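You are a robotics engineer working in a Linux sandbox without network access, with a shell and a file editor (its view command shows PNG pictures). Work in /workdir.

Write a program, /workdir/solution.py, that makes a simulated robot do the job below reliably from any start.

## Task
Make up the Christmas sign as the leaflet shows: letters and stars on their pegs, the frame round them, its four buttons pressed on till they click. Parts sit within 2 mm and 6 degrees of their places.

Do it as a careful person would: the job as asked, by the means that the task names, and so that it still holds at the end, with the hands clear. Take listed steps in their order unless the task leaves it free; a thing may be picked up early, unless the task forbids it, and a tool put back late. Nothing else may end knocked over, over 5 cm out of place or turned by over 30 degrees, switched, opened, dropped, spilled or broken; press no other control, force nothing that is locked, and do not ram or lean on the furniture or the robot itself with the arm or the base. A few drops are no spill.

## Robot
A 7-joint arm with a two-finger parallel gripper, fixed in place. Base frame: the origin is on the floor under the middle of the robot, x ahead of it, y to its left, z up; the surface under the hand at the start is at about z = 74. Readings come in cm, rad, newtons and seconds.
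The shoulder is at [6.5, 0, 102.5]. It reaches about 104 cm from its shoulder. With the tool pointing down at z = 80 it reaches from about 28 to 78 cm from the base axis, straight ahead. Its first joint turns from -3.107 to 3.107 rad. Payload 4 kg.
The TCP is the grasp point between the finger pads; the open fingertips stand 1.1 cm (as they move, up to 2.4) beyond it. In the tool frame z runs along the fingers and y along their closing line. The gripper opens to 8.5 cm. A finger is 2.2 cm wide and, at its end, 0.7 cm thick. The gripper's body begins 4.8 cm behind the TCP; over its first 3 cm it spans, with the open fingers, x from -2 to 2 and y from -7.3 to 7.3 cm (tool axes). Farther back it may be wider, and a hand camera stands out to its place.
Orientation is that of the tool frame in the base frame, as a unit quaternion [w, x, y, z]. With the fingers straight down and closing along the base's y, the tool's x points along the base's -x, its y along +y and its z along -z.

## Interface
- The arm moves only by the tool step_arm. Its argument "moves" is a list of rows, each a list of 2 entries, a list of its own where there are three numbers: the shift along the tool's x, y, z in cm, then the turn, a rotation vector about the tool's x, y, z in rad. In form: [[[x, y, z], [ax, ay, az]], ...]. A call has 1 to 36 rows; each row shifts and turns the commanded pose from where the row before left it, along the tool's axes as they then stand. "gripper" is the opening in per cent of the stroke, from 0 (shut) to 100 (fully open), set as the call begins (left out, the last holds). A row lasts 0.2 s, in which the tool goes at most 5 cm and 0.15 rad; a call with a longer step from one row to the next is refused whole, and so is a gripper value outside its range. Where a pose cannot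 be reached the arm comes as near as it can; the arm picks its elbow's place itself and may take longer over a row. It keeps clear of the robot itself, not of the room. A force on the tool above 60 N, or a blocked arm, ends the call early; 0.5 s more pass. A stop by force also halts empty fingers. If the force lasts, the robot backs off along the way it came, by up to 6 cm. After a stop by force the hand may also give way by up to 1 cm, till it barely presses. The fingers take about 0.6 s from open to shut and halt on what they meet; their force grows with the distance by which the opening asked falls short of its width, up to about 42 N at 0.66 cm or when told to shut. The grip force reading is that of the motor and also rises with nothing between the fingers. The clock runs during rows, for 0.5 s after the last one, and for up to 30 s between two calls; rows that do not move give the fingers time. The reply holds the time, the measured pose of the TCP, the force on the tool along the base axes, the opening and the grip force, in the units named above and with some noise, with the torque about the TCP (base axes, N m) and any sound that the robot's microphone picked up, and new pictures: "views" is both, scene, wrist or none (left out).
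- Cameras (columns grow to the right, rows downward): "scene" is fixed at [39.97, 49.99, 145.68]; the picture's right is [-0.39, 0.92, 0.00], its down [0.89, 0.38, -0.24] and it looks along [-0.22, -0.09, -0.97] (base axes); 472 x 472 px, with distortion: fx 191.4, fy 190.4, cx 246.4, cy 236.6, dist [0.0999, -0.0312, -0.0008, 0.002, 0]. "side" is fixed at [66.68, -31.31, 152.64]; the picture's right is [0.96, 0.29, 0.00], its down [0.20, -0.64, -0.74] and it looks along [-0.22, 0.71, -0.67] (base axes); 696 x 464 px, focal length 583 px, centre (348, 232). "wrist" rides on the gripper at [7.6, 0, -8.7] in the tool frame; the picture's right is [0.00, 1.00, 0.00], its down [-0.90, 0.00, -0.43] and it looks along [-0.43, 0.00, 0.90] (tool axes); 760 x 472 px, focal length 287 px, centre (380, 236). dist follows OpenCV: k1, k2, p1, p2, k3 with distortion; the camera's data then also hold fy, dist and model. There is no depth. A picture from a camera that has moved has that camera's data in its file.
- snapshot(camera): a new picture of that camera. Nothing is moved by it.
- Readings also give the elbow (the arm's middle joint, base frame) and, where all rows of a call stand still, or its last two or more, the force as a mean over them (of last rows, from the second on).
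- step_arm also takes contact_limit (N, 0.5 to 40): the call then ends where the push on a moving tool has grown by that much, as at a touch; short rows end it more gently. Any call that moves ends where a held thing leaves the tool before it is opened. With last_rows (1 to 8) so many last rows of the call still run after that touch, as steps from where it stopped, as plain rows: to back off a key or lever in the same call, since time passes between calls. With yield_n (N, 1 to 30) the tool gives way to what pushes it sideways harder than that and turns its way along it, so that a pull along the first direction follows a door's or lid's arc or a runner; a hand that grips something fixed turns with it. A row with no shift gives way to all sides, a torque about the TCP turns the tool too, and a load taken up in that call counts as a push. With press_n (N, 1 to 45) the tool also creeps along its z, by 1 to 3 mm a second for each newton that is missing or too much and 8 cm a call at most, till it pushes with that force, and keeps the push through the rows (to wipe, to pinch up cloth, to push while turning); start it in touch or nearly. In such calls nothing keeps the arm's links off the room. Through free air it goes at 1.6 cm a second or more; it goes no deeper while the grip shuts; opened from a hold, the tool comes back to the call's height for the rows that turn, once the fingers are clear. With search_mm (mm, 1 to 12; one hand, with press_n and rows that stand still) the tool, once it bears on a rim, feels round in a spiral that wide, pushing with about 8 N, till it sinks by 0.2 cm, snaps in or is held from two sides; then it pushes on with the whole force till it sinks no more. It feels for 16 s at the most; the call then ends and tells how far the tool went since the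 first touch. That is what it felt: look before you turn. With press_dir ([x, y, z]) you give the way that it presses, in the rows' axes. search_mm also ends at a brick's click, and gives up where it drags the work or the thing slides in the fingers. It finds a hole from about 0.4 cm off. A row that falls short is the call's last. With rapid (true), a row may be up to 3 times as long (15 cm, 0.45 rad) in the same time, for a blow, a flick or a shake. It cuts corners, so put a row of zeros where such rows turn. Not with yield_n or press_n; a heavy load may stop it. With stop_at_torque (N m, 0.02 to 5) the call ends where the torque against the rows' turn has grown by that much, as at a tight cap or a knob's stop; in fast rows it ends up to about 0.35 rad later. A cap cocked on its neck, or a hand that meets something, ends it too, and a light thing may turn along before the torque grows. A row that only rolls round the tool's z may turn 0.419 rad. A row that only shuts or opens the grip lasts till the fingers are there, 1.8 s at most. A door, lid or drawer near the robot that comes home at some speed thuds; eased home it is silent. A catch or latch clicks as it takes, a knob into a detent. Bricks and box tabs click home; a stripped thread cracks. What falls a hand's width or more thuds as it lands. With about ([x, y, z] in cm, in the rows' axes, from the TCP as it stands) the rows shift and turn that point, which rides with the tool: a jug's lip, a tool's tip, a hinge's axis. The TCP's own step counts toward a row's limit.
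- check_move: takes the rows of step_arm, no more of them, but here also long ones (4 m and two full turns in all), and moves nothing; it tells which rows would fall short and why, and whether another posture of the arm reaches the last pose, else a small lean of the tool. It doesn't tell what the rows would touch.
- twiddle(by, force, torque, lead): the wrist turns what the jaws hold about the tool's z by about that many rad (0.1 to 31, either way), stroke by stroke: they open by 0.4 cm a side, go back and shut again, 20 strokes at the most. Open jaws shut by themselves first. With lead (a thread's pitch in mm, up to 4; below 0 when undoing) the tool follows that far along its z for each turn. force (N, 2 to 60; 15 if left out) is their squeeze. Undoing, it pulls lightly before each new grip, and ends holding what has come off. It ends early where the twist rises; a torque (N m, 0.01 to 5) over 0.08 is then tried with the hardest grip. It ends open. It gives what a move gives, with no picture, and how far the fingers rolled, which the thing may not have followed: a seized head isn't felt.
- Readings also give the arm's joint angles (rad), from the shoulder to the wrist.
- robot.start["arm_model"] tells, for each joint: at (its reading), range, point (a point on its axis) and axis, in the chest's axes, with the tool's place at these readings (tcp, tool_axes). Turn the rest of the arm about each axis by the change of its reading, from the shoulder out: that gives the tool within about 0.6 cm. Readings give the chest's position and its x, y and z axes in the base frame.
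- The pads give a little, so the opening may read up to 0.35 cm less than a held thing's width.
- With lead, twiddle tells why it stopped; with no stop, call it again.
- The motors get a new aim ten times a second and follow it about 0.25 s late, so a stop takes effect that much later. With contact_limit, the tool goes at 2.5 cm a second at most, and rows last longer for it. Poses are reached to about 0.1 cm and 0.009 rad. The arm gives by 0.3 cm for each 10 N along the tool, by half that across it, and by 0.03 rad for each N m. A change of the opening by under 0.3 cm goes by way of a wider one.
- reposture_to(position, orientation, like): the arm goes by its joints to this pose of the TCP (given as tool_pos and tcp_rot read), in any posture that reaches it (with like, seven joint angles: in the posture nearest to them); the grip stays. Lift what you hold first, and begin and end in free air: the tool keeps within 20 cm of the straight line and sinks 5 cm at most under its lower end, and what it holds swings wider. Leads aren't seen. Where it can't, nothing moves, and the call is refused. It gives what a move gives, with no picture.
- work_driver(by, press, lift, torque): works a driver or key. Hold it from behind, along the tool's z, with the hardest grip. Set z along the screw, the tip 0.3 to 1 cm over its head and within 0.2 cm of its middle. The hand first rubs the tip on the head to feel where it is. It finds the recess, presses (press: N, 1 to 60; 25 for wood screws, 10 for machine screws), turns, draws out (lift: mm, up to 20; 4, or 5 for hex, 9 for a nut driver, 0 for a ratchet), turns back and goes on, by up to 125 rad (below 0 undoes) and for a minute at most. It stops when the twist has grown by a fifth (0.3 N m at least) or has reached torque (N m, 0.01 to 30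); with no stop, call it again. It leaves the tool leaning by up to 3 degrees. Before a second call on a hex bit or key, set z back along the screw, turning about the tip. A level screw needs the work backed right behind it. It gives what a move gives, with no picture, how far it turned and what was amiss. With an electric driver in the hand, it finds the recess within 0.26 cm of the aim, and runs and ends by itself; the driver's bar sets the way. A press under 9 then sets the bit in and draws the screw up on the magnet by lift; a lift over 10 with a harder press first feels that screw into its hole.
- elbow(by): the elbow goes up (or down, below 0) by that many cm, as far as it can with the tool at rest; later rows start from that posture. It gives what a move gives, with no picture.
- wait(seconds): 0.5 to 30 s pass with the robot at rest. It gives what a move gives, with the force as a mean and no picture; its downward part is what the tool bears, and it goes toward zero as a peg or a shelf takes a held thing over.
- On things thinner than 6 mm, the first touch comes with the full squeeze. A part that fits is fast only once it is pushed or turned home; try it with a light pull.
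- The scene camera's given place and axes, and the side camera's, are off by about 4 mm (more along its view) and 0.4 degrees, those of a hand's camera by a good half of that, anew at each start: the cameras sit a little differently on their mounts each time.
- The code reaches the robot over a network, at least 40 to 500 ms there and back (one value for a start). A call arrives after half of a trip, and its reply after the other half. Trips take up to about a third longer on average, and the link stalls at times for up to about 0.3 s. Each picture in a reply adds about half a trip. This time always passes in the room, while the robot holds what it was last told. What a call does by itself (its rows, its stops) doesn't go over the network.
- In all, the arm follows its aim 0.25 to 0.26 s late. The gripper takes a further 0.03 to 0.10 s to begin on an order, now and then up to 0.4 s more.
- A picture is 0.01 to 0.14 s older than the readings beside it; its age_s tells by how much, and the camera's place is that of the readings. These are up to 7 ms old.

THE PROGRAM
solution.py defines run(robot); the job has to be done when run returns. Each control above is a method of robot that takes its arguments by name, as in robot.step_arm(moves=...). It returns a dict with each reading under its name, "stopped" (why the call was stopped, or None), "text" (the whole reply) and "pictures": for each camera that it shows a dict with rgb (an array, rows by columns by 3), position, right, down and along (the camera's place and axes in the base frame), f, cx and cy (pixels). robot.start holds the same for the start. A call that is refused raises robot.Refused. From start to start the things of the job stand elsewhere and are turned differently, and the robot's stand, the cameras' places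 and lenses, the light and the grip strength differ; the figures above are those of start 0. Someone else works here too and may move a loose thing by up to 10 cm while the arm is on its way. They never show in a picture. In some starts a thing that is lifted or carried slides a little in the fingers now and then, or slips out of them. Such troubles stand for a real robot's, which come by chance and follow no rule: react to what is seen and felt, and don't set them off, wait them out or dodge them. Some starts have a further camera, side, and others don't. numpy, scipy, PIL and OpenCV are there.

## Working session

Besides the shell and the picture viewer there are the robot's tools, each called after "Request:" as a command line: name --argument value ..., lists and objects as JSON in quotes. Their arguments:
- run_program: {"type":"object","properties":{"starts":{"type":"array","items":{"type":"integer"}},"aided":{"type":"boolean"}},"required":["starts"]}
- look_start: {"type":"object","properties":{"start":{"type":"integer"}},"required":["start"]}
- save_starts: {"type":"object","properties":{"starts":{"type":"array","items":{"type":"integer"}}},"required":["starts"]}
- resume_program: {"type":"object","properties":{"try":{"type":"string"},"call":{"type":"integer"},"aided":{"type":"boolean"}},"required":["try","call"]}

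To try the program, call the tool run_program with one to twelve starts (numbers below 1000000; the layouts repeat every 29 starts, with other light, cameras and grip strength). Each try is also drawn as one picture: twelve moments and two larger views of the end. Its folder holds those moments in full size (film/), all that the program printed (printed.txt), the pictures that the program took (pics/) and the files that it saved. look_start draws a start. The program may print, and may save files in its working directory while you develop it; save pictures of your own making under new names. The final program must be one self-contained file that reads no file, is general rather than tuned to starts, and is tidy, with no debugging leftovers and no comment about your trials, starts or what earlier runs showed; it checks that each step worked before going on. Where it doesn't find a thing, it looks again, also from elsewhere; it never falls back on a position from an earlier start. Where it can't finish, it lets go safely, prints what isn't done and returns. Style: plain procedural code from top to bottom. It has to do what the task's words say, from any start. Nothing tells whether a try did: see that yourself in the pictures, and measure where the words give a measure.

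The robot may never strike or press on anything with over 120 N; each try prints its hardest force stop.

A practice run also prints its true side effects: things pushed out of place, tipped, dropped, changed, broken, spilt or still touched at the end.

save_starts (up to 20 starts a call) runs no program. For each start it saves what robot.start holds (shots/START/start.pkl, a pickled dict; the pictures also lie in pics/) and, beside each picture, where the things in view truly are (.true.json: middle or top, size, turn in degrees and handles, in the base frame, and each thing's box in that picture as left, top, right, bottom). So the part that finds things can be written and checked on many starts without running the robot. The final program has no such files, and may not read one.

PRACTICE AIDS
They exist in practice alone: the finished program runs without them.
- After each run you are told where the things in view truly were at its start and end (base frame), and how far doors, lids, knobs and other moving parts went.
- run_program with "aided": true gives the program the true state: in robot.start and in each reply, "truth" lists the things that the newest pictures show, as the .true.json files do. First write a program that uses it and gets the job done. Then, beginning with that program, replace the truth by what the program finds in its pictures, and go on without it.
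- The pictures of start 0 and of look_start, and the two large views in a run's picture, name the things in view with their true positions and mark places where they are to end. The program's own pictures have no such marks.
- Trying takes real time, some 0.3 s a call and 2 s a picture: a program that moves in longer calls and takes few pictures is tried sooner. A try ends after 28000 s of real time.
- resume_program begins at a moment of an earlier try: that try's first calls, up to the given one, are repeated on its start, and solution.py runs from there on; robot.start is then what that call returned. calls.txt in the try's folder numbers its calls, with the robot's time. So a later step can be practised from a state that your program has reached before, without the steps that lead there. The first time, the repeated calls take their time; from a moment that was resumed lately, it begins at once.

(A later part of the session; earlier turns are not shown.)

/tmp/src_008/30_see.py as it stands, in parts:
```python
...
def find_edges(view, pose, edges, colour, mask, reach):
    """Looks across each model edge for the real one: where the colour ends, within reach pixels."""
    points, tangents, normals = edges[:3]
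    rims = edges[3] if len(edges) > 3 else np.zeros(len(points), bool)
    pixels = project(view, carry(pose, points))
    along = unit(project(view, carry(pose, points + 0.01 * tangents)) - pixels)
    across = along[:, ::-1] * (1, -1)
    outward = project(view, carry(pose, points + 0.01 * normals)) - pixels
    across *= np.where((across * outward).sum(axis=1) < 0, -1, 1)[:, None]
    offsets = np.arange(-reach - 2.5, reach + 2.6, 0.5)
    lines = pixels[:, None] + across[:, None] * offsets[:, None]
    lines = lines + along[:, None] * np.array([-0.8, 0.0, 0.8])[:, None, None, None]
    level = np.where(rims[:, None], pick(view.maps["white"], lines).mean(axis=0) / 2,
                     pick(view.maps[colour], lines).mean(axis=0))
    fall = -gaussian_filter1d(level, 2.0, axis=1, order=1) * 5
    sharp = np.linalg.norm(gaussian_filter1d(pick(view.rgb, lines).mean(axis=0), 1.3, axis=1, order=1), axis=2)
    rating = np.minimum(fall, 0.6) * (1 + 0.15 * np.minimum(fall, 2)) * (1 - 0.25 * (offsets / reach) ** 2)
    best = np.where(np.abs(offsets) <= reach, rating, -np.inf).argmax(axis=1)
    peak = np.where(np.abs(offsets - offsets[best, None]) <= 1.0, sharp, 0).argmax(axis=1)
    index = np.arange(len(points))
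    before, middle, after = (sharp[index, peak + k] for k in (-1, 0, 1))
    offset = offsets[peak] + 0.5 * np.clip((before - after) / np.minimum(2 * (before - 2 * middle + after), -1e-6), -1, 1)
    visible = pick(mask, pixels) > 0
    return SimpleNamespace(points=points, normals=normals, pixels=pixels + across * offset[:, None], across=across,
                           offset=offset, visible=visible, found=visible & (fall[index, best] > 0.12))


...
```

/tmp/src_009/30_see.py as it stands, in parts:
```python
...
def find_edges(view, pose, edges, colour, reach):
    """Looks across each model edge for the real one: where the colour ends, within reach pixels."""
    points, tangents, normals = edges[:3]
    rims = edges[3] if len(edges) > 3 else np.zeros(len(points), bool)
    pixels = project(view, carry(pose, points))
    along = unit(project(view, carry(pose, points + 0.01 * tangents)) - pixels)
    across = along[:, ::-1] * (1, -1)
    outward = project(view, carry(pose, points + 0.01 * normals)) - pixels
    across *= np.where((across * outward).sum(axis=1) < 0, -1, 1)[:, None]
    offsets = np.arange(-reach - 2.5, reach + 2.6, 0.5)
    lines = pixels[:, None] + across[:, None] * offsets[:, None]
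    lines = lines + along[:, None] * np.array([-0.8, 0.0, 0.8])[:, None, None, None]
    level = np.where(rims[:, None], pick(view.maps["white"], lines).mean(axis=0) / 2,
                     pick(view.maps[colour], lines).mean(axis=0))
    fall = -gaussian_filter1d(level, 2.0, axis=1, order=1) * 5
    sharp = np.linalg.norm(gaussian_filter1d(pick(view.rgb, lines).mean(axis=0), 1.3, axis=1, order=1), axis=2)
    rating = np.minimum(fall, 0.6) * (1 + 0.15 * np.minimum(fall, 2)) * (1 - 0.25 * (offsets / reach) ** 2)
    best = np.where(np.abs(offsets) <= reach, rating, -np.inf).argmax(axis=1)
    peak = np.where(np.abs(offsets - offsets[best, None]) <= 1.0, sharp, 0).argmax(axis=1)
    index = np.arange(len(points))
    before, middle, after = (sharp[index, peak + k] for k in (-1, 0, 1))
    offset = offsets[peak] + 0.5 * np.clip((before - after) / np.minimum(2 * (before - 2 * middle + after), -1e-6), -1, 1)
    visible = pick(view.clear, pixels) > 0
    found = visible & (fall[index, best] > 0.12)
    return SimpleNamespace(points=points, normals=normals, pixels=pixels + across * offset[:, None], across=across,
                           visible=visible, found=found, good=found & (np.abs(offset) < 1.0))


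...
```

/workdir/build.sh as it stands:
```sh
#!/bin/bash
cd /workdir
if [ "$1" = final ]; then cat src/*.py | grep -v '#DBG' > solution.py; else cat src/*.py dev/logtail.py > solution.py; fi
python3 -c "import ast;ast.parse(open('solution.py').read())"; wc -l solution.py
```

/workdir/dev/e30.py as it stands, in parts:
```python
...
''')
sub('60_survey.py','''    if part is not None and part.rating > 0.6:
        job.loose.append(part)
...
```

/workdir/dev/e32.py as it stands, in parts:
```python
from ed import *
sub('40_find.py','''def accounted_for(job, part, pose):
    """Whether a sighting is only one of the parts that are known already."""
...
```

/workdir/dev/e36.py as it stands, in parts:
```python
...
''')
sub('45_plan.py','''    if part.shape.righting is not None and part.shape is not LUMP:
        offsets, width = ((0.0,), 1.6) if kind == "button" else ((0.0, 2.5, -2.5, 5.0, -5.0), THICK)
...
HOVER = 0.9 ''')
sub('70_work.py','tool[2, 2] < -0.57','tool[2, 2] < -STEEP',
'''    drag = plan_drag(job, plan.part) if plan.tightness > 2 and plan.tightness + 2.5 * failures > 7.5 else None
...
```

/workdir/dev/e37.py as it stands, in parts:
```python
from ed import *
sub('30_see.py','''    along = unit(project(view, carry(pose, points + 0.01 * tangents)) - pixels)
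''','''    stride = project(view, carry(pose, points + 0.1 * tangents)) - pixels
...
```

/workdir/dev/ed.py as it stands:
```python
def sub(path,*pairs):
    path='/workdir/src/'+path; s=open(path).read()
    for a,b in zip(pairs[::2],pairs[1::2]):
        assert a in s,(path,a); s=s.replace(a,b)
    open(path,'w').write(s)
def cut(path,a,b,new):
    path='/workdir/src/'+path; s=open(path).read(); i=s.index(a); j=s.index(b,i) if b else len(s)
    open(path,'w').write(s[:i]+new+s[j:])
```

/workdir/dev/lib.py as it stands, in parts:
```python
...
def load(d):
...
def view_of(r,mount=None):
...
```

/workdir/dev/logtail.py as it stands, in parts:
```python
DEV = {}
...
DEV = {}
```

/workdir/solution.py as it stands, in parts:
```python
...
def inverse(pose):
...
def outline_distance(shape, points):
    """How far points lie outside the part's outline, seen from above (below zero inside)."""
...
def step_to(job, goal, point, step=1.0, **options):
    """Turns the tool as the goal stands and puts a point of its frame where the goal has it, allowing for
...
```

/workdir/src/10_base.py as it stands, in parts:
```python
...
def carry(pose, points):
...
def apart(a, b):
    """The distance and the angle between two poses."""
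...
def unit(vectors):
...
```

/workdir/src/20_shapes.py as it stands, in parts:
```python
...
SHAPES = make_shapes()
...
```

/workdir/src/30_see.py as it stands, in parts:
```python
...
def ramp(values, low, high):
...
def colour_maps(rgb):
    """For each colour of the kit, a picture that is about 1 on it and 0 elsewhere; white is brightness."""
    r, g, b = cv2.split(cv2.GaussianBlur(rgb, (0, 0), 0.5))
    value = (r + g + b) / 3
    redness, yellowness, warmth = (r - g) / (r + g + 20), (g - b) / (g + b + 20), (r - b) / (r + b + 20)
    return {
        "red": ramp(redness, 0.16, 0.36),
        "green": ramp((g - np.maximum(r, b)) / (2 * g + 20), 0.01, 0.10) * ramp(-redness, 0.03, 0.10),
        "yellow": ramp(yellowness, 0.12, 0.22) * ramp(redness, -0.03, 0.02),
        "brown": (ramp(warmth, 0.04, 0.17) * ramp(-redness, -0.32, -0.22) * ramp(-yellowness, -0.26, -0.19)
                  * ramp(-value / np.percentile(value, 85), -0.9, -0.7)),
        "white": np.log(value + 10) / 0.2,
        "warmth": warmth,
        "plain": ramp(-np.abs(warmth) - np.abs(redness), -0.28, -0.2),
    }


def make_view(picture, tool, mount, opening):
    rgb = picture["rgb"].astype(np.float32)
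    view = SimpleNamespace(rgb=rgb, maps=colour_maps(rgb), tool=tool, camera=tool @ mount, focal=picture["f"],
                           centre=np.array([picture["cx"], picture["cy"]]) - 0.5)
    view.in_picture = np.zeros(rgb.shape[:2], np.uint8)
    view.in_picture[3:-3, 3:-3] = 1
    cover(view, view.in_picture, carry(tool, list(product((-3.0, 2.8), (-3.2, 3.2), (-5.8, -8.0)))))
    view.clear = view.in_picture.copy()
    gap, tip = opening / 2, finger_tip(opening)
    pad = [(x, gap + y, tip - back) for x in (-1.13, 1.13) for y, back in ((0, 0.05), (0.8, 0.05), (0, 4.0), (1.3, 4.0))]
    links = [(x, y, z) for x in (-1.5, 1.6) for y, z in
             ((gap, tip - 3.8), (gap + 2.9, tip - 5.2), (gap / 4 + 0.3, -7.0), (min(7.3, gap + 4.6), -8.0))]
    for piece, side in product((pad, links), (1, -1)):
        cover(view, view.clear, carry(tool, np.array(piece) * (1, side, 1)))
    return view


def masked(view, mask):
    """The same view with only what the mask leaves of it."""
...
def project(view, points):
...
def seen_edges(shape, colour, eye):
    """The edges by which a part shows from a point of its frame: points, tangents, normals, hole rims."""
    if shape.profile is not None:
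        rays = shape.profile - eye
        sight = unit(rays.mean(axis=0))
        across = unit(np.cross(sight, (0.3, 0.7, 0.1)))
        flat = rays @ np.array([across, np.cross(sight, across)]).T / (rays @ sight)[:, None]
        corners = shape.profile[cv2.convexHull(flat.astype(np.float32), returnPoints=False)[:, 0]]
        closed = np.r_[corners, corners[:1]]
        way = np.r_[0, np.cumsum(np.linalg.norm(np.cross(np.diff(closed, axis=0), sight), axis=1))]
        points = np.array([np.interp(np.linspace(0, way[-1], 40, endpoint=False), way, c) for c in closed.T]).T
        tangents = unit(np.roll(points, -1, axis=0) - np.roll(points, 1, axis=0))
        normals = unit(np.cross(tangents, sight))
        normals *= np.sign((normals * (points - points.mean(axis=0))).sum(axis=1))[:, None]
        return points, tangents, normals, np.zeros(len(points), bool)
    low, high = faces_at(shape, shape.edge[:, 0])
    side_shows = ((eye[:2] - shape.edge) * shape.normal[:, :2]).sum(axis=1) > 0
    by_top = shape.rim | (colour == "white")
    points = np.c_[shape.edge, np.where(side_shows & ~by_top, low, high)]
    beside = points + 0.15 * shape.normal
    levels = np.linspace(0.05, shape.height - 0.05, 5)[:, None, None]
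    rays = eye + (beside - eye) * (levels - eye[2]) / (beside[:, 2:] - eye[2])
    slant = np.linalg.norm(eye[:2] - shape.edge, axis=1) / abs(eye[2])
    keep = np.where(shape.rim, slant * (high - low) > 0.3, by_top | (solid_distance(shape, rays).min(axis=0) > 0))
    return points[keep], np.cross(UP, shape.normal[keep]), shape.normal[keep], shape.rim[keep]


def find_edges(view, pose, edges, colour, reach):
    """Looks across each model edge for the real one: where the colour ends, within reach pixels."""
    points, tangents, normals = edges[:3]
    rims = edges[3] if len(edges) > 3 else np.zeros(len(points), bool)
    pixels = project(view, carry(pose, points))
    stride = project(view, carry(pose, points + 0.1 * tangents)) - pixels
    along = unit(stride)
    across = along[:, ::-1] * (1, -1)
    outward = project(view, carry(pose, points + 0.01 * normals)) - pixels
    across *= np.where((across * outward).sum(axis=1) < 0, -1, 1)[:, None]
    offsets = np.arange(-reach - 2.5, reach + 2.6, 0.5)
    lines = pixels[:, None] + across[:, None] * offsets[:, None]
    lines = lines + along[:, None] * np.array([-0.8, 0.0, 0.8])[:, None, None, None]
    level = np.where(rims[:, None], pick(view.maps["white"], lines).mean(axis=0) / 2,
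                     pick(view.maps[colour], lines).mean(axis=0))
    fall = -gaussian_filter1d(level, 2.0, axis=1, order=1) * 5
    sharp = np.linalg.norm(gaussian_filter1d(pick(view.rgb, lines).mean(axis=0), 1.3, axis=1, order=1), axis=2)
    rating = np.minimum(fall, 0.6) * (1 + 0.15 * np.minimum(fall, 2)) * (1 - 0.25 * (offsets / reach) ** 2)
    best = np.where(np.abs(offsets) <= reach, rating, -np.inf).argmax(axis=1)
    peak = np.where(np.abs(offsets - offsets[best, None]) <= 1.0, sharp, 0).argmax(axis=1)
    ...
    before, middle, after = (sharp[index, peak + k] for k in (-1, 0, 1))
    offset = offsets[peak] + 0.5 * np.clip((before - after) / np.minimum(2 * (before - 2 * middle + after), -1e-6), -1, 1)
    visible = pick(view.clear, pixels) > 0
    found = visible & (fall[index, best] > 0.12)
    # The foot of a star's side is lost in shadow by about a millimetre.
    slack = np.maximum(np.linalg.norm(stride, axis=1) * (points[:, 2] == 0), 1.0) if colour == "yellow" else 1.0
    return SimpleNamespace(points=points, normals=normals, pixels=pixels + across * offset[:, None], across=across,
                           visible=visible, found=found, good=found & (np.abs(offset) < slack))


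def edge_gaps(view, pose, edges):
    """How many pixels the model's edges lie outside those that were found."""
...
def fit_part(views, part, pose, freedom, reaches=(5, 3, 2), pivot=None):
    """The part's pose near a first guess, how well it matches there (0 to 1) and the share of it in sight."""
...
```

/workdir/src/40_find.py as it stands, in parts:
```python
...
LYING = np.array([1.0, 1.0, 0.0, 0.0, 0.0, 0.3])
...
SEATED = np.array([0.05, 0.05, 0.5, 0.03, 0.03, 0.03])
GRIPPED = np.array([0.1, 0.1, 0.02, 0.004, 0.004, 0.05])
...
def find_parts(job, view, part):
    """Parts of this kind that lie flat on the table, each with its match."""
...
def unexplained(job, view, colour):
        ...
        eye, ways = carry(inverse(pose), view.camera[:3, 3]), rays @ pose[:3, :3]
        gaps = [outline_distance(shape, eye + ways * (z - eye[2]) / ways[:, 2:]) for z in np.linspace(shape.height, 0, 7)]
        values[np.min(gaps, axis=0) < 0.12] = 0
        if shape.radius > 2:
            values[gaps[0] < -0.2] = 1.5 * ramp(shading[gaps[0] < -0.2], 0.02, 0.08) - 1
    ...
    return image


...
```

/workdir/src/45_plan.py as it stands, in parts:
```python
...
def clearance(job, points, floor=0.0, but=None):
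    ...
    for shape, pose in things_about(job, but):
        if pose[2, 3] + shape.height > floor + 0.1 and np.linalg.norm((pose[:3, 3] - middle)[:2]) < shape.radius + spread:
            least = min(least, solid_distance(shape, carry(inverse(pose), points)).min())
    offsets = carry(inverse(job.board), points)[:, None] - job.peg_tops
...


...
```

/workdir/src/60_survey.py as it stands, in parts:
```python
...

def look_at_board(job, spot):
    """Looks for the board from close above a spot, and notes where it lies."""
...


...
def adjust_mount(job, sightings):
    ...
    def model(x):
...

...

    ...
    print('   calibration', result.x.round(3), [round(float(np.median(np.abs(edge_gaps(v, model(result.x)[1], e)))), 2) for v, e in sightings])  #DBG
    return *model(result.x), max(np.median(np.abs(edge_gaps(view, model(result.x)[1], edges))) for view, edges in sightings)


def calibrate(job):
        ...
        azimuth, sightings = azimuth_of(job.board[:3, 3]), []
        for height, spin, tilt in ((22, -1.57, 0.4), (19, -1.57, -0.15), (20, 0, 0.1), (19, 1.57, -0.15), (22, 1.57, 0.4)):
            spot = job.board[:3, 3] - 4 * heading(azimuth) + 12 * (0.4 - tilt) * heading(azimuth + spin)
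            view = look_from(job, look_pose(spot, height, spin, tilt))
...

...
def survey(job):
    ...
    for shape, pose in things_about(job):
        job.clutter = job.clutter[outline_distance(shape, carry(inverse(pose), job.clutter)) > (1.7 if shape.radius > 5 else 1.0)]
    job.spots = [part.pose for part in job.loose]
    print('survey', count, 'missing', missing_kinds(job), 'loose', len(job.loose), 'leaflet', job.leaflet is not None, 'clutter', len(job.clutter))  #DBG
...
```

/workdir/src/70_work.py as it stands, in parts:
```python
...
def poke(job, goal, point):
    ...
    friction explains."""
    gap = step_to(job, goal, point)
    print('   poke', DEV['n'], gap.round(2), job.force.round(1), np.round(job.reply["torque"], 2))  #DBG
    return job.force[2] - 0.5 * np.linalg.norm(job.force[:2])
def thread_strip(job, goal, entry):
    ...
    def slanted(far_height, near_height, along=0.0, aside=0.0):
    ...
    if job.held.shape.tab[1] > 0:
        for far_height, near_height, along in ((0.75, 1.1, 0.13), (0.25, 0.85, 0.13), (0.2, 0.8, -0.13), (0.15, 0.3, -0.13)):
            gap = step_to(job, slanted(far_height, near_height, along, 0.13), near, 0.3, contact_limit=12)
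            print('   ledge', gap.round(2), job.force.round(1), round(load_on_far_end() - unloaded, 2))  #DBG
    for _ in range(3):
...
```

View /tmp/a.png

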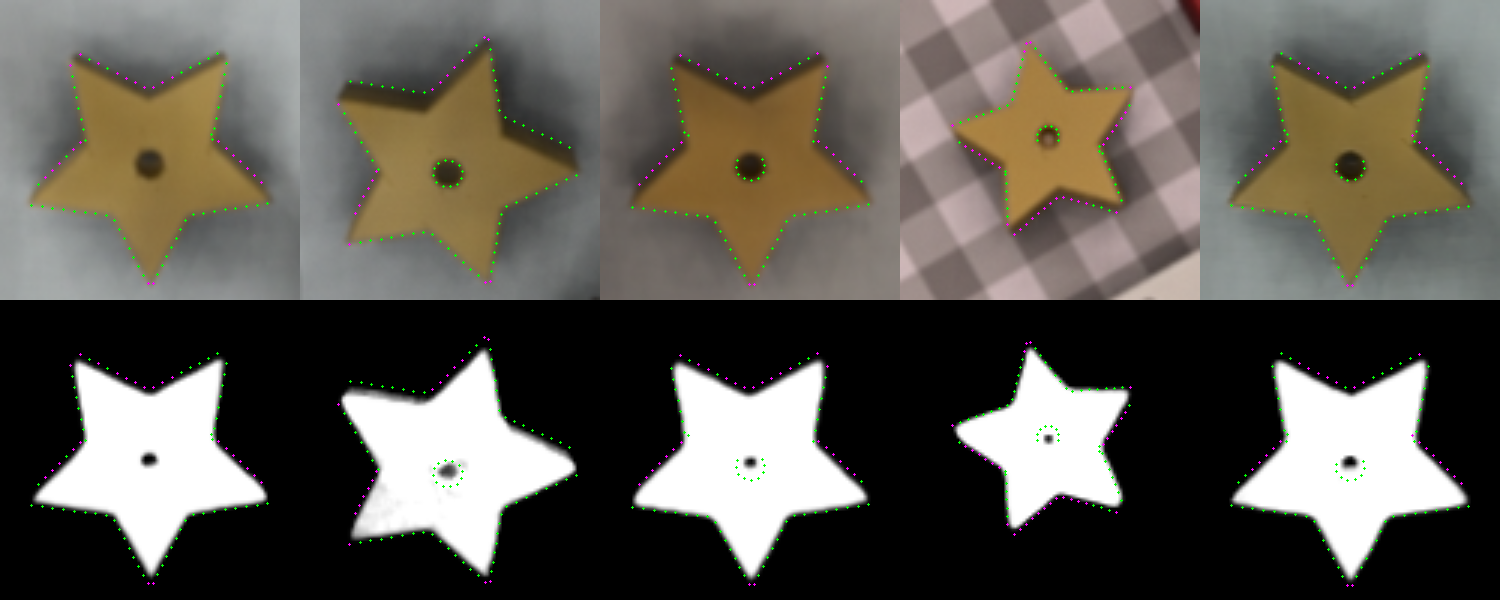

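```bash
cd /workdir/dev && cat > e38.py <<'E'
from ed import *
sub('30_see.py','''    stride = project(view, carry(pose, points + 0.1 * tangents)) - pixels
    along = unit(stride)
''','''    along = unit(project(view, carry(pose, points + 0.01 * tangents)) - pixels)
''','''    # The foot of a star's side is lost in shadow by about a millimetre.
    slack = np.maximum(np.linalg.norm(stride, axis=1) * (points[:, 2] == 0), 1.0) if colour == "yellow" else 1.0
''','','(np.abs(offset) < slack))','(np.abs(offset) < 1.0))',
'''    """For each colour of the kit, a picture that is about 1 on it and 0 elsewhere; white is brightness."""''',
'''    """For each colour of the kit, a picture that is about 1 on it and 0 elsewhere.

    White is brightness. Yellow leaves out the stars' dark sides, whose foot is lost in shadow.
    """''',
'''    return {
        "red"''','''    yellow = ramp(yellowness, 0.12, 0.22) * ramp(redness, -0.03, 0.02)
    return {
        "red"''','''        "yellow": ramp(yellowness, 0.12, 0.22) * ramp(redness, -0.03, 0.02),''',
'''        "yellow": yellow * ramp(g / (cv2.dilate(g * (yellow > 0.8), np.ones((9, 9))) + 1), 0.62, 0.88),''',
'''shape.rim | (colour == "white")''','''shape.rim | (colour in ("white", "yellow"))''')
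E
PYTHONPATH=.:$PYTHONPATH python3 e38.py
cat > t19.py <<'E'
from lib import *
import collections
res=collections.defaultdict(list)
for f in sorted(glob.glob('/workdir/runs/01[34]_*/log.pkl')):
    d=f.split('/')[3]; kind=None; L=load(d); D=pickle.load(open(f'/workdir/runs/{d}/dev.pkl','rb')); first=None; stars=[]
    for l in open(f'/workdir/runs/{d}/dbg.txt'):
        w=l.split()
        if ' cost ' in l: kind=w[:2]
        if w and w[0]=='pregrasp' and first is None: first=int(w[1])
        if w and w[0] in('pregrasp','verify','in') and kind[0] in ('yellow',):
            if w[0]=='in': w=['hand',w[2],max(float(w[3]),float(l.split('free')[1].split()[0]))]
            n=int(w[1]); v=view_of(L[n],D['job']['mount']); pose=[x[2] for x in D['fits'] if x[0]==n][0]
            if w[0]=='hand': v=masked(v,v.in_picture)
            part=SimpleNamespace(shape=SHAPES[kind[1]],colour=kind[0])
            p,m,s=fit_part([v],part,pose,{'hand':GRIPPED,'pregrasp':LYING,'verify':SEATED}[w[0]],(6,3,2))
            if w[0]=='pregrasp': stars.append(p)
            res[w[0]].append((round(float(m),2),float(w[2]),round(float(apart(p,pose)[0]),2),d[9:],n))
    job=SimpleNamespace(**D['job']); out=[]
    for n in [k for k in range(first) if 'wrist' in L[k]][-7:]:
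        for m,p in find_parts(job,view_of(L[n],job.mount),SimpleNamespace(shape=SHAPES['star'],colour='yellow')):
            out.append((round(float(m),2),round(float(min(apart(p,s)[0] for s in stars)),2)))
    print(d,out)
for k,r in sorted(res.items()): print(k,len(r),sorted(r)[:5],'shift',np.percentile([x[2] for x in r],[50,90,100]))
E
python3 t19.py
```

```text
013_start11 [(0.93, 0.02), (0.92, 0.06), (0.91, 0.09), (0.9, 0.03)]
013_start17 [(0.92, 0.05), (0.88, 0.05), (0.92, 0.03), (0.92, 0.04), (0.91, 0.04), (0.95, 0.24), (0.84, 0.07)]
013_start18 [(0.91, 0.11), (0.92, 0.07), (0.91, 0.05), (0.92, 0.05), (0.89, 0.04)]
013_start4 [(0.9, 0.08), (0.9, 0.13), (0.89, 0.08), (0.86, 0.03)]
013_start6 [(0.95, 0.06), (0.98, 0.09), (0.93, 0.03), (0.95, 0.09), (0.93, 0.02), (0.92, 0.05), (0.93, 0.06)]
013_start8 [(0.96, 0.03), (0.93, 0.09), (0.96, 0.01), (0.91, 0.06)]
013_start9 [(0.92, 0.12), (0.93, 0.08), (0.9, 0.05), (0.93, 0.15), (0.93, 0.1), (0.93, 0.07), (0.86, 0.05), (0.92, 0.16)]
014_start21 [(0.91, 0.16), (0.9, 0.11), (0.88, 0.02), (0.92, 0.04), (0.95, 0.08), (0.91, 0.05), (0.86, 0.07)]
014_start23 [(0.97, 0.05), (0.93, 0.0), (0.94, 0.03), (0.93, 0.07), (0.93, 0.02), (0.9, 0.06)]
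014_start26 [(0.93, 0.06), (0.89, 0.05), (0.89, 0.03), (0.9, 0.03), (0.92, 0.09), (0.9, 0.07)]
014_start28 [(0.9, 0.09), (0.88, 0.06), (0.85, 0.02), (0.93, 0.05), (0.82, 0.03)]
hand 24 [(0.77, 0.86, 0.03, '17', 112), (0.78, 0.92, 0.01, '23', 132), (0.8, 0.89, 0.01, '11', 102), (0.8, 0.9, 0.01, '18', 107), (0.8, 0.9, 0.01, '18', 112)] shift [0.01 0.03 0.03]
pregrasp 25 [(0.76, 0.89, 0.06, '21', 132), (0.9, 0.9, 0.0, '4', 119), (0.91, 0.54, 0.0, '28', 123), (0.91, 0.8, 0.01, '28', 111), (0.93, 0.7, 0.01, '18', 118)] shift [0.01 0.01 0.06]
verify 23 [(0.91, 0.48, 0.19, '4', 115), (0.91, 0.68, 0.03, '4', 117), (0.91, 0.89, 0.07, '21', 146), (0.91, 0.95, 0.02, '4', 130), (0.92, 0.87, 0.02, '28', 148)] shift [0.03 0.07 0.19]
```

```bash
cd /workdir && ./build.sh final && grep -n "DEV\|DBG" solution.py; awk 'length>120{print FILENAME":"FNR": "length}' solution.py; python3 -m pyflakes solution.py 2>&1 | head; python3 - <<'E'
import ast,re
src=open('/workdir/solution.py').read(); t=ast.parse(src)
names=[n.name for n in t.body if isinstance(n,(ast.FunctionDef,ast.ClassDef))]
for n in t.body:
    if isinstance(n,ast.Assign):
        names+=[x.id for tg in n.targets for x in ast.walk(tg) if isinstance(x,ast.Name)]
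print('unused',[n for n in names if len(re.findall(r'\b'+n+r'\b',src))<2])
for f in t.body:
    if isinstance(f,ast.FunctionDef):
        st={x.id for x in ast.walk(f) if isinstance(x,ast.Name) and isinstance(x.ctx,ast.Store)}|{a.arg for a in f.args.args}
        ld={x.id for x in ast.walk(f) if isinstance(x,ast.Name) and isinstance(x.ctx,ast.Load)}
        if st-ld-{'_'}: print(f.name,st-ld-{'_'})
E
grep -n "#" solution.py | grep -v "# ---" | cut -c1-150
```

```text
1828 solution.py
solution.py:390: 121
solution.py:471: 122
solution.py:709: 122
solution.py:908: 122
solution.py:1322: 124
solution.py:1330: 123
solution.py:1387: 130
solution.py:1641: 125
python3.13: No module named pyflakes
unused ['run']
poke {'gap'}
thread_strip {'gap'}
18:TABLE = 74.0                    # the table's height, refined when the camera is calibrated
21:REACH = 73.1                    # farthest that the wrist is sent from the shoulder
22:FREE_SECTOR = (-2.4, 1.0)       # directions in which the raised arm is well clear of the robot's mast
25:CLEAR_HEIGHT = 5.5              # things are carried this high over the table
28:CHECK = 1.25                    # side of a gingham square
29:THICK = 1.2                     # of letters, stars and strips
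172:GRID = 0.04                     # cell of the distance tables
280:LUMP = make_shape(oval(1.0, 1.0, count=24), height=1.1, turns=0)    # stands for a button that lies askew
588:# How far a fit may shift a part along its x, y, z and turn it about them.
856:STEEP = 0.57                    # cosine of the most that the tool leans when it lays a part down
857:HOVER = 0.9                     # a part is measured this high over its pegs
874:        # An upright pad lies between two points; a tilted one would ride up on them, so it takes one point.
878:    # A strip is held so that the camera has one of its holes in sight.
1571:# Where a hole is tried beside the measured place after each miss.
```

```bash
cd /workdir/dev && for n in 390 471 709 908 1322 1330 1387 1641; do sed -n ${n}p ../solution.py; done; cat > e39.py <<'E'
from ed import *
sub('30_see.py','''    pad = [(x, gap + y, tip - back) for x in (-1.13, 1.13) for y, back in ((0, 0.05), (0.8, 0.05), (0, 4.0), (1.3, 4.0))]
''','''    pad = [(x, gap + y, tip - back) for x in (-1.13, 1.13) for y, back in ((0, 0.05), (0.8, 0.05), (0, 4), (1.3, 4))]
''','''    offset = offsets[peak] + 0.5 * np.clip((before - after) / np.minimum(2 * (before - 2 * middle + after), -1e-6), -1, 1)
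''','''    curvature = np.minimum(before - 2 * middle + after, -1e-6)
    offset = offsets[peak] + 0.5 * np.clip((before - after) / (2 * curvature), -1, 1)
''')
sub('40_find.py','''        gaps = [outline_distance(shape, eye + ways * (z - eye[2]) / ways[:, 2:]) for z in np.linspace(shape.height, 0, 7)]
''','''        gaps = [outline_distance(shape, eye + ways * (z - eye[2]) / ways[:, 2:])
                for z in np.linspace(shape.height, 0, 7)]
''')
sub('45_plan.py','''        if pose[2, 3] + shape.height > floor + 0.1 and np.linalg.norm((pose[:3, 3] - middle)[:2]) < shape.radius + spread:
''','''        near = np.linalg.norm((pose[:3, 3] - middle)[:2]) < shape.radius + spread
        if near and pose[2, 3] + shape.height > floor + 0.1:
''')
sub('60_survey.py','''    return *model(result.x), max(np.median(np.abs(edge_gaps(view, model(result.x)[1], edges))) for view, edges in sightings)
''','''    mount, board = model(result.x)
    return mount, board, max(np.median(np.abs(edge_gaps(view, board, edges))) for view, edges in sightings)
''','''        for height, spin, tilt in ((22, -1.57, 0.4), (19, -1.57, -0.15), (20, 0, 0.1), (19, 1.57, -0.15), (22, 1.57, 0.4)):
''','''        for height, spin, tilt in CALIBRATION_VIEWS:
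''','''def look_at_board(job, spot):''','''# The camera's height, and the hand's spin and tilt.
CALIBRATION_VIEWS = ((22, -1.57, 0.4), (19, -1.57, -0.15), (20, 0, 0.1), (19, 1.57, -0.15), (22, 1.57, 0.4))


def look_at_board(job, spot):''','''        job.clutter = job.clutter[outline_distance(shape, carry(inverse(pose), job.clutter)) > (1.7 if shape.radius > 5 else 1.0)]
''','''        margin = 1.7 if shape.radius > 5 else 1.0
        job.clutter = job.clutter[outline_distance(shape, carry(inverse(pose), job.clutter)) > margin]
''')
sub('70_work.py','''        for far_height, near_height, along in ((0.75, 1.1, 0.13), (0.25, 0.85, 0.13), (0.2, 0.8, -0.13), (0.15, 0.3, -0.13)):
            gap = step_to(job, slanted(far_height, near_height, along, 0.13), near, 0.3, contact_limit=12)
''','''        for stage in ((0.75, 1.1, 0.13), (0.25, 0.85, 0.13), (0.2, 0.8, -0.13), (0.15, 0.3, -0.13)):
            step_to(job, slanted(*stage, aside=0.13), near, 0.3, contact_limit=12)
            gap = carry(job.tool, near) - carry(slanted(*stage, aside=0.13), near)  #DBG
''','''    gap = step_to(job, goal, point)
    print('   poke\'''','''    step_to(job, goal, point)
    gap = carry(job.tool, point) - carry(goal, point)  #DBG
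    print('   poke\'''')
E
PYTHONPATH=.:$PYTHONPATH python3 e39.py && cd .. && ./build.sh final && awk 'length>120{print FILENAME":"FNR": "length}' solution.py; grep -c "DEV\|DBG" solution.py; cd dev; python3 t15.py 2>&1 | tail -1 | cut -c1-100; python3 t17.py | head -2; cp -r /workdir/src /workdir/dev/src_017; md5sum ../solution.py
```

```text
    pad = [(x, gap + y, tip - back) for x in (-1.13, 1.13) for y, back in ((0, 0.05), (0.8, 0.05), (0, 4.0), (1.3, 4.0))]
    offset = offsets[peak] + 0.5 * np.clip((before - after) / np.minimum(2 * (before - 2 * middle + after), -1e-6), -1, 1)
        gaps = [outline_distance(shape, eye + ways * (z - eye[2]) / ways[:, 2:]) for z in np.linspace(shape.height, 0, 7)]
        if pose[2, 3] + shape.height > floor + 0.1 and np.linalg.norm((pose[:3, 3] - middle)[:2]) < shape.radius + spread:
    return *model(result.x), max(np.median(np.abs(edge_gaps(view, model(result.x)[1], edges))) for view, edges in sightings)
        for height, spin, tilt in ((22, -1.57, 0.4), (19, -1.57, -0.15), (20, 0, 0.1), (19, 1.57, -0.15), (22, 1.57, 0.4)):
        job.clutter = job.clutter[outline_distance(shape, carry(inverse(pose), job.clutter)) > (1.7 if shape.radius > 5 else 1.0)]
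        for far_height, near_height, along in ((0.75, 1.1, 0.13), (0.25, 0.85, 0.13), (0.2, 0.8, -0.13), (0.15, 0.3, -0.13)):
1837 solution.py
0
FileNotFoundError: [Errno 2] No such file or directory: '/workdir/runs/014_start27/log.pkl'
(-8.5, 0)  5.4  4.7 yaw  1.57 tilt -0.00 |  9.7  4.7 yaw  1.57 tilt -0.00 |  9.7  4.7 yaw  1.57 tilt -0.00
(-3.5, 0)  5.2  2.5 yaw  1.57 tilt  0.48 |  9.7  4.7 yaw  1.57 tilt -0.00 |  9.7  4.7 yaw  1.57 tilt -0.00
f7bb96cb275e42af5dccf8fc1ffe65d4  ../solution.py
```

Request:
run_program --starts '[29,30,31,32,34,36]'

```text
start 29: the program ran to its end; ended at 618 s after 246 calls; force stops 0; side effects: none; picture: runs/017_start29/film.png
truly, at the start (base frame, cm): gingham peg board middle [49.2, 45.3, 75.9], turned -51.0 degrees; thick red h middle [63.7, 16.5, 74.6], turned -128.0 degrees; thick red o middle [19.5, 46.6, 74.6], turned -60.0 degrees; thick green h middle [26.6, 66.0, 74.6], turned 128.0 degrees; thick green o middle [52.3, 13.8, 74.6], turned 167.0 degrees; thick white h middle [15.9, 55.1, 74.6], turned -56.0 degrees; thick white o middle [84.5, 38.5, 74.6], turned -176.0 degrees; thick star middle [36.7, 70.2, 74.6], turned 38.0 degrees; thick star middle [71.5, 35.5, 74.6], turned 103.0 degrees; long frame strip middle [34.9, 32.3, 74.6], turned -46.0 degrees; short frame strip middle [33.4, 56.5, 74.6], turned 36.0 degrees; long frame strip middle [37.8, 35.5, 74.6], turned -47.0 degrees; short frame strip middle [67.3, 26.2, 74.6], turned -39.0 degrees; corner button middle [23.5, 58.1, 74.7], turned -66.0 degrees; corner button middle [26.0, 35.1, 74.7], turned 137.0 degrees; corner button middle [34.3, 26.4, 74.7], turned 8.0 degrees
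truly, at the end (base frame, cm): gingham peg board middle [49.2, 45.2, 75.9], turned -50.0 degrees; thick red h middle [46.4, 54.0, 76.4], turned -49.0 degrees; thick red o middle [49.7, 50.3, 76.4], turned -50.0 degrees; thick green h middle [54.2, 44.9, 76.4], turned 130.0 degrees; thick green o middle [57.4, 41.1, 76.4], turned -50.0 degrees; thick white h middle [44.9, 44.8, 76.4], turned -50.0 degrees; thick white o middle [48.1, 41.0, 76.4], turned -50.0 degrees; thick star middle [41.0, 49.7, 76.4], turned -49.0 degrees; thick star middle [52.0, 36.1, 76.4], turned 167.0 degrees; long frame strip middle [42.6, 39.7, 76.4], turned -50.0 degrees; short frame strip middle [40.8, 55.2, 76.4], turned 40.0 degrees; long frame strip middle [55.8, 50.8, 76.4], turned 130.0 degrees; short frame strip middle [57.7, 35.3, 76.4], turned 40.0 degrees; corner button middle [47.3, 60.8, 77.8], turned 140.0 degrees; corner button middle [34.2, 49.7, 77.8], turned 93.0 degrees; corner button middle [51.1, 29.7, 77.8], turned 31.0 degrees
white O: it lay too near other things for a grip
The sign is made up.

start 30: the program ran to its end; ended at 623 s after 254 calls; force stops 0; side effects: none; picture: runs/017_start30/film.png
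truly, at the start (base frame, cm): gingham peg board middle [49.3, 49.4, 75.9], turned -45.0 degrees; thick red h middle [62.5, 28.4, 74.6], turned -33.0 degrees; thick red o middle [20.6, 52.9, 74.6], turned 72.0 degrees; thick green h middle [23.8, 68.6, 74.6], turned -86.0 degrees; thick green o middle [53.3, 24.3, 74.6], turned -59.0 degrees; thick white h middle [32.1, 81.3, 74.6], turned 41.0 degrees; thick white o middle [67.4, 35.2, 74.6], turned -45.0 degrees; thick star middle [43.2, 78.8, 74.6], turned 119.0 degrees; thick star middle [76.4, 40.3, 74.6], turned -144.0 degrees; long frame strip middle [35.4, 37.5, 74.6], turned -45.0 degrees; short frame strip middle [32.3, 62.0, 74.6], turned 31.0 degrees; long frame strip middle [37.9, 40.2, 74.6], turned -45.0 degrees; short frame strip middle [65.4, 40.2, 74.6], turned 46.0 degrees; corner button middle [14.3, 56.8, 74.7], turned 25.0 degrees; corner button middle [48.5, 21.1, 74.7], turned 146.0 degrees; corner button middle [15.6, 61.4, 74.7], turned 50.0 degrees
truly, at the end (base frame, cm): gingham peg board middle [49.2, 49.6, 75.9], turned -44.0 degrees; thick red h middle [45.6, 58.1, 76.4], turned 136.0 degrees; thick red o middle [49.2, 54.6, 76.4], turned 136.0 degrees; thick green h middle [54.2, 49.8, 76.4], turned -44.0 degrees; thick green o middle [57.8, 46.3, 76.4], turned 136.0 degrees; thick white h middle [44.9, 48.8, 76.4], turned 136.0 degrees; thick white o middle [48.5, 45.3, 76.4], turned 136.0 degrees; thick star middle [40.3, 53.0, 76.4], turned 100.0 degrees; thick star middle [53.1, 41.1, 76.4], turned -44.0 degrees; long frame strip middle [43.2, 43.4, 76.4], turned 136.0 degrees; short frame strip middle [39.8, 58.8, 76.4], turned 46.0 degrees; long frame strip middle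 [55.2, 55.8, 76.4], turned -44.0 degrees; short frame strip middle [58.7, 40.5, 76.4], turned 46.0 degrees; corner button middle [33.8, 52.5, 77.8], turned -32.0 degrees; corner button middle [52.7, 34.3, 77.8], turned -176.0 degrees; corner button middle [45.8, 64.9, 77.8], turned -92.0 degrees
The sign is made up.

start 31: the program ran to its end; ended at 617 s after 258 calls; force stops 0; side effects: none; picture: runs/017_start31/film.png
truly, at the start (base frame, cm): gingham peg board middle [46.7, 43.1, 75.9], turned -44.0 degrees; thick red h middle [58.6, 19.0, 74.6], turned -44.0 degrees; thick red o middle [17.5, 42.4, 74.6], turned -108.0 degrees; thick green h middle [23.0, 47.4, 74.6], turned 29.0 degrees; thick green o middle [51.3, 15.4, 74.6], turned -156.0 degrees; thick white h middle [24.5, 59.8, 74.6], turned 55.0 degrees; thick white o middle [61.3, 25.5, 74.6], turned -45.0 degrees; thick star middle [35.7, 67.3, 74.6], turned 164.0 degrees; thick star middle [69.2, 32.1, 74.6], turned 8.0 degrees; long frame strip middle [31.8, 26.9, 74.6], turned -45.0 degrees; short frame strip middle [34.5, 56.5, 74.6], turned 46.0 degrees; long frame strip middle [36.4, 33.4, 74.6], turned -51.0 degrees; short frame strip middle [60.0, 31.6, 74.6], turned 42.0 degrees; corner button middle [31.8, 60.9, 74.7], turned 22.0 degrees; corner button middle [49.4, 22.1, 74.7], turned -155.0 degrees; corner button middle [13.9, 49.8, 74.7], turned 22.0 degrees
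truly, at the end (base frame, cm): gingham peg board middle [46.7, 43.2, 75.9], turned -44.0 degrees; thick red h middle [43.1, 51.7, 76.4], turned -44.0 degrees; thick red o middle [46.7, 48.2, 76.4], turned -45.0 degrees; thick green h middle [51.7, 43.3, 76.4], turned -45.0 degrees; thick green o middle [55.2, 39.8, 76.4], turned -44.0 degrees; thick white h middle [42.4, 42.4, 76.4], turned 135.0 degrees; thick white o middle [45.9, 38.8, 76.4], turned -45.0 degrees; thick star middle [37.7, 46.7, 76.4], turned 99.0 degrees; thick star middle [50.2, 34.7, 76.4], turned 27.0 degrees; long frame strip middle [40.6, 37.0, 76.4], turned 136.0 degrees; short frame strip middle [37.3, 52.3, 76.4], turned 46.0 degrees; long frame strip middle [52.7, 49.3, 76.4], turned 136.0 degrees; short frame strip middle [56.0, 34.0, 76.4], turned 46.0 degrees; corner button middle [43.3, 58.5, 77.8], turned -109.0 degrees; corner button middle [62.0, 40.1, 77.8], turned -26.0 degrees; corner button middle [31.3, 46.2, 77.8], turned -16.0 degrees
The sign is made up.

start 32: the program ran to its end; ended at 689 s after 271 calls; force stops 0; side effects: none; picture: runs/017_start32/film.png
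truly, at the start (base frame, cm): gingham peg board middle [45.3, 48.3, 75.9], turned -44.0 degrees; thick red h middle [58.6, 25.6, 74.6], turned -20.0 degrees; thick red o middle [17.4, 49.2, 74.6], turned 46.0 degrees; thick green h middle [22.0, 62.0, 74.6], turned -161.0 degrees; thick green o middle [55.1, 18.9, 74.6], turned -42.0 degrees; thick white h middle [27.4, 78.1, 74.6], turned -179.0 degrees; thick white o middle [68.6, 34.1, 74.6], turned -48.0 degrees; thick star middle [33.8, 71.3, 74.6], turned -56.0 degrees; thick star middle [75.9, 40.9, 74.6], turned 102.0 degrees; long frame strip middle [32.3, 33.4, 74.6], turned -47.0 degrees; short frame strip middle [32.7, 60.6, 74.6], turned 41.0 degrees; long frame strip middle [33.8, 39.1, 74.6], turned -41.0 degrees; short frame strip middle [58.9, 37.7, 74.6], turned 43.0 degrees; corner button middle [10.0, 58.4, 74.7], turned 130.0 degrees; corner button middle [50.6, 28.3, 74.7], turned -94.0 degrees; corner button middle [28.4, 31.7, 74.7], turned 120.0 degrees
truly, at the end (base frame, cm): gingham peg board middle [45.2, 48.4, 75.9], turned -44.0 degrees; thick red h middle [41.6, 56.9, 76.4], turned -44.0 degrees; thick red o middle [45.2, 53.5, 76.4], turned 136.0 degrees; thick green h middle [50.2, 48.6, 76.4], turned -44.0 degrees; thick green o middle [53.8, 45.1, 76.4], turned 136.0 degrees; thick white h middle [40.9, 47.6, 76.4], turned 136.0 degrees; thick white o middle [44.5, 44.1, 76.4], turned 136.0 degrees; thick star middle [36.7, 51.8, 76.4], turned -117.0 degrees; thick star middle [48.9, 39.5, 76.4], turned 171.0 degrees; long frame strip middle [39.2, 42.2, 76.4], turned 136.0 degrees; short frame strip middle [35.8, 57.5, 76.4], turned 46.0 degrees; long frame strip middle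 [51.2, 54.6, 76.4], turned 136.0 degrees; short frame strip middle [54.6, 39.3, 76.4], turned 46.0 degrees; corner button middle [41.8, 63.7, 77.8], turned -23.0 degrees; corner button middle [60.6, 45.4, 77.8], turned 38.0 degrees; corner button middle [29.8, 51.4, 77.8], turned 72.0 degrees
yellow star: the part didn't go down on its pegs
The sign is made up.

start 34: the program ran to its end; ended at 710 s after 282 calls; force stops 0; side effects: none; picture: runs/017_start34/film.png
truly, at the start (base frame, cm): gingham peg board middle [47.9, 35.5, 75.9], turned -47.0 degrees; thick red h middle [60.0, 14.3, 74.6], turned 122.0 degrees; thick red o middle [22.7, 36.6, 74.6], turned -47.0 degrees; thick green h middle [14.6, 45.4, 74.6], turned -118.0 degrees; thick green o middle [47.3, 5.6, 74.6], turned 9.0 degrees; thick white h middle [20.1, 65.7, 74.6], turned -146.0 degrees; thick white o middle [74.1, 31.7, 74.6], turned 144.0 degrees; thick star middle [30.5, 58.1, 74.6], turned 50.0 degrees; thick star middle [68.6, 23.4, 74.6], turned -64.0 degrees; long frame strip middle [30.9, 17.2, 74.6], turned -45.0 degrees; short frame strip middle [33.0, 47.0, 74.6], turned 48.0 degrees; long frame strip middle [34.9, 22.3, 74.6], turned -55.0 degrees; short frame strip middle [58.5, 20.7, 74.6], turned 45.0 degrees; corner button middle [23.9, 56.1, 74.7], turned 151.0 degrees; corner button middle [50.9, 10.5, 74.7], turned 6.0 degrees; corner button middle [17.6, 40.4, 74.7], turned -171.0 degrees
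truly, at the end (base frame, cm): gingham peg board middle [47.7, 35.5, 75.9], turned -47.0 degrees; thick red h middle [44.5, 44.1, 76.4], turned -47.0 degrees; thick red o middle [48.0, 40.5, 76.4], turned -47.0 degrees; thick green h middle [52.7, 35.4, 76.4], turned 133.0 degrees; thick green o middle [56.2, 31.7, 76.4], turned 133.0 degrees; thick white h middle [43.4, 34.9, 76.4], turned 133.0 degrees; thick white o middle [46.9, 31.2, 76.4], turned 133.0 degrees; thick star middle [39.1, 39.5, 76.4], turned 25.0 degrees; thick star middle [51.0, 26.9, 76.4], turned 25.0 degrees; long frame strip middle [41.4, 29.6, 76.4], turned -47.0 degrees; short frame strip middle [38.8, 45.0, 76.4], turned 43.0 degrees; long frame strip middle [54.0, 41.4, 76.4], turned 133.0 degrees; short frame strip middle [56.7, 25.9, 76.4], turned 43.0 degrees; corner button middle [45.1, 50.9, 77.8], turned 9.0 degrees; corner button middle [50.4, 20.0, 77.8], turned 53.0 degrees; corner button middle [32.5, 39.1, 77.8], turned 134.0 degrees
red H: the part slipped out of the fingers
green H: the part slipped out of the fingers
green O: the part missed its pegs
brown long strip: the part slipped out of the fingers
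The sign is made up.

start 36: the program ran to its end; ended at 600 s after 262 calls; force stops 0; side effects: none; picture: runs/017_start36/film.png
truly, at the start (base frame, cm): gingham peg board middle [52.5, 34.0, 75.9], turned -46.0 degrees; thick red h middle [67.2, 13.7, 74.6], turned 126.0 degrees; thick red o middle [25.8, 39.9, 74.6], turned 141.0 degrees; thick green h middle [47.0, 59.5, 74.6], turned -18.0 degrees; thick green o middle [60.3, 1.5, 74.6], turned -79.0 degrees; thick white h middle [25.8, 50.0, 74.6], turned 139.0 degrees; thick white o middle [75.8, 14.6, 74.6], turned 53.0 degrees; thick star middle [39.7, 65.5, 74.6], turned -133.0 degrees; thick star middle [79.0, 27.3, 74.6], turned 105.0 degrees; long frame strip middle [38.5, 19.8, 74.6], turned -41.0 degrees; short frame strip middle [37.1, 49.1, 74.6], turned 34.0 degrees; long frame strip middle [41.7, 25.8, 74.6], turned -45.0 degrees; short frame strip middle [64.3, 21.3, 74.6], turned 48.0 degrees; corner button middle [25.4, 30.2, 74.7], turned 56.0 degrees; corner button middle [60.6, 10.5, 74.7], turned 82.0 degrees; corner button middle [20.3, 47.3, 74.7], turned -63.0 degrees
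truly, at the end (base frame, cm): gingham peg board middle [52.4, 34.0, 75.9], turned -46.0 degrees; thick red h middle [49.2, 42.6, 76.4], turned 134.0 degrees; thick red o middle [52.7, 39.0, 76.4], turned -46.0 degrees; thick green h middle [57.5, 34.0, 76.4], turned -46.0 degrees; thick green o middle [60.9, 30.3, 76.4], turned 133.0 degrees; thick white h middle [48.1, 33.3, 76.4], turned -47.0 degrees; thick white o middle [51.6, 29.7, 76.4], turned -47.0 degrees; thick star middle [43.8, 37.6, 76.4], turned 170.0 degrees; thick star middle [55.8, 25.0, 76.4], turned 170.0 degrees; long frame strip middle [46.2, 28.0, 76.4], turned -46.0 degrees; short frame strip middle [43.4, 43.5, 76.4], turned 44.0 degrees; long frame strip middle [58.7, 40.0, 76.4], turned -46.0 degrees; short frame strip middle [61.5, 24.6, 76.4], turned 44.0 degrees; corner button middle [37.2, 37.6, 77.8], turned 13.0 degrees; corner button middle [67.7, 30.4, 77.8], turned -136.0 degrees; corner button middle [49.6, 49.4, 77.8], turned 120.0 degrees
red H: the part isn't where it was
red H: the part missed its pegs
The sign is made up.
```

```bash
cd /workdir; ls runs/017_start29 runs/017_start29/film | tr '\n' ' '; ls runs/017_start29/pics | tail -4; cat dev/truth.py | head -30; python3 - <<'E'
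import cv2,numpy as np,glob
ims=[]
for s in (29,30,31,32,34,36):
    f=sorted(glob.glob(f'/workdir/runs/017_start{s}/pics/*wrist.png'))[-1]
    im=cv2.imread(f)[0:400,130:630].copy(); cv2.putText(im,str(s),(4,22),0,0.8,(0,255,255),2); ims.append(im)
cv2.imwrite('/tmp/a.png',np.vstack([np.hstack(ims[:3]),np.hstack(ims[3:])]))
E
```

```text
runs/017_start29: calls.txt film film.png pics printed.txt solution.py  runs/017_start29/film: 00_0s.png 01_27s.png 02_59s.png 03_86s.png 04_116s.png 05_148s.png 06_212s.png 07_274s.png 08_342s.png 09_428s.png 10_529s.png 11_618s.png 287_wrist.json
287_wrist.png
288_wrist.json
288_wrist.png
import json,pickle,numpy as np
def truth(i):
    T={}
    for c in ('scene','side','wrist'):
        for t in json.load(open(f'/workdir/shots/{i}/pics/000_{c}.true.json'))['things']:
            T[(t['name'],tuple(t['centre']))]=t
    return list(T.values())
def box(t,n=60):
    a=np.radians(t['yaw']); R=np.array([[np.cos(a),-np.sin(a)],[np.sin(a),np.cos(a)]]); w,h=t['size'][0]/2,t['size'][1]/2
    s=np.linspace(-1,1,n); P=np.concatenate([np.c_[s*w,0*s+h],np.c_[s*w,0*s-h],np.c_[0*s+w,s*h],np.c_[0*s-w,s*h]])
    return P@R.T+t['centre'][:2]
```

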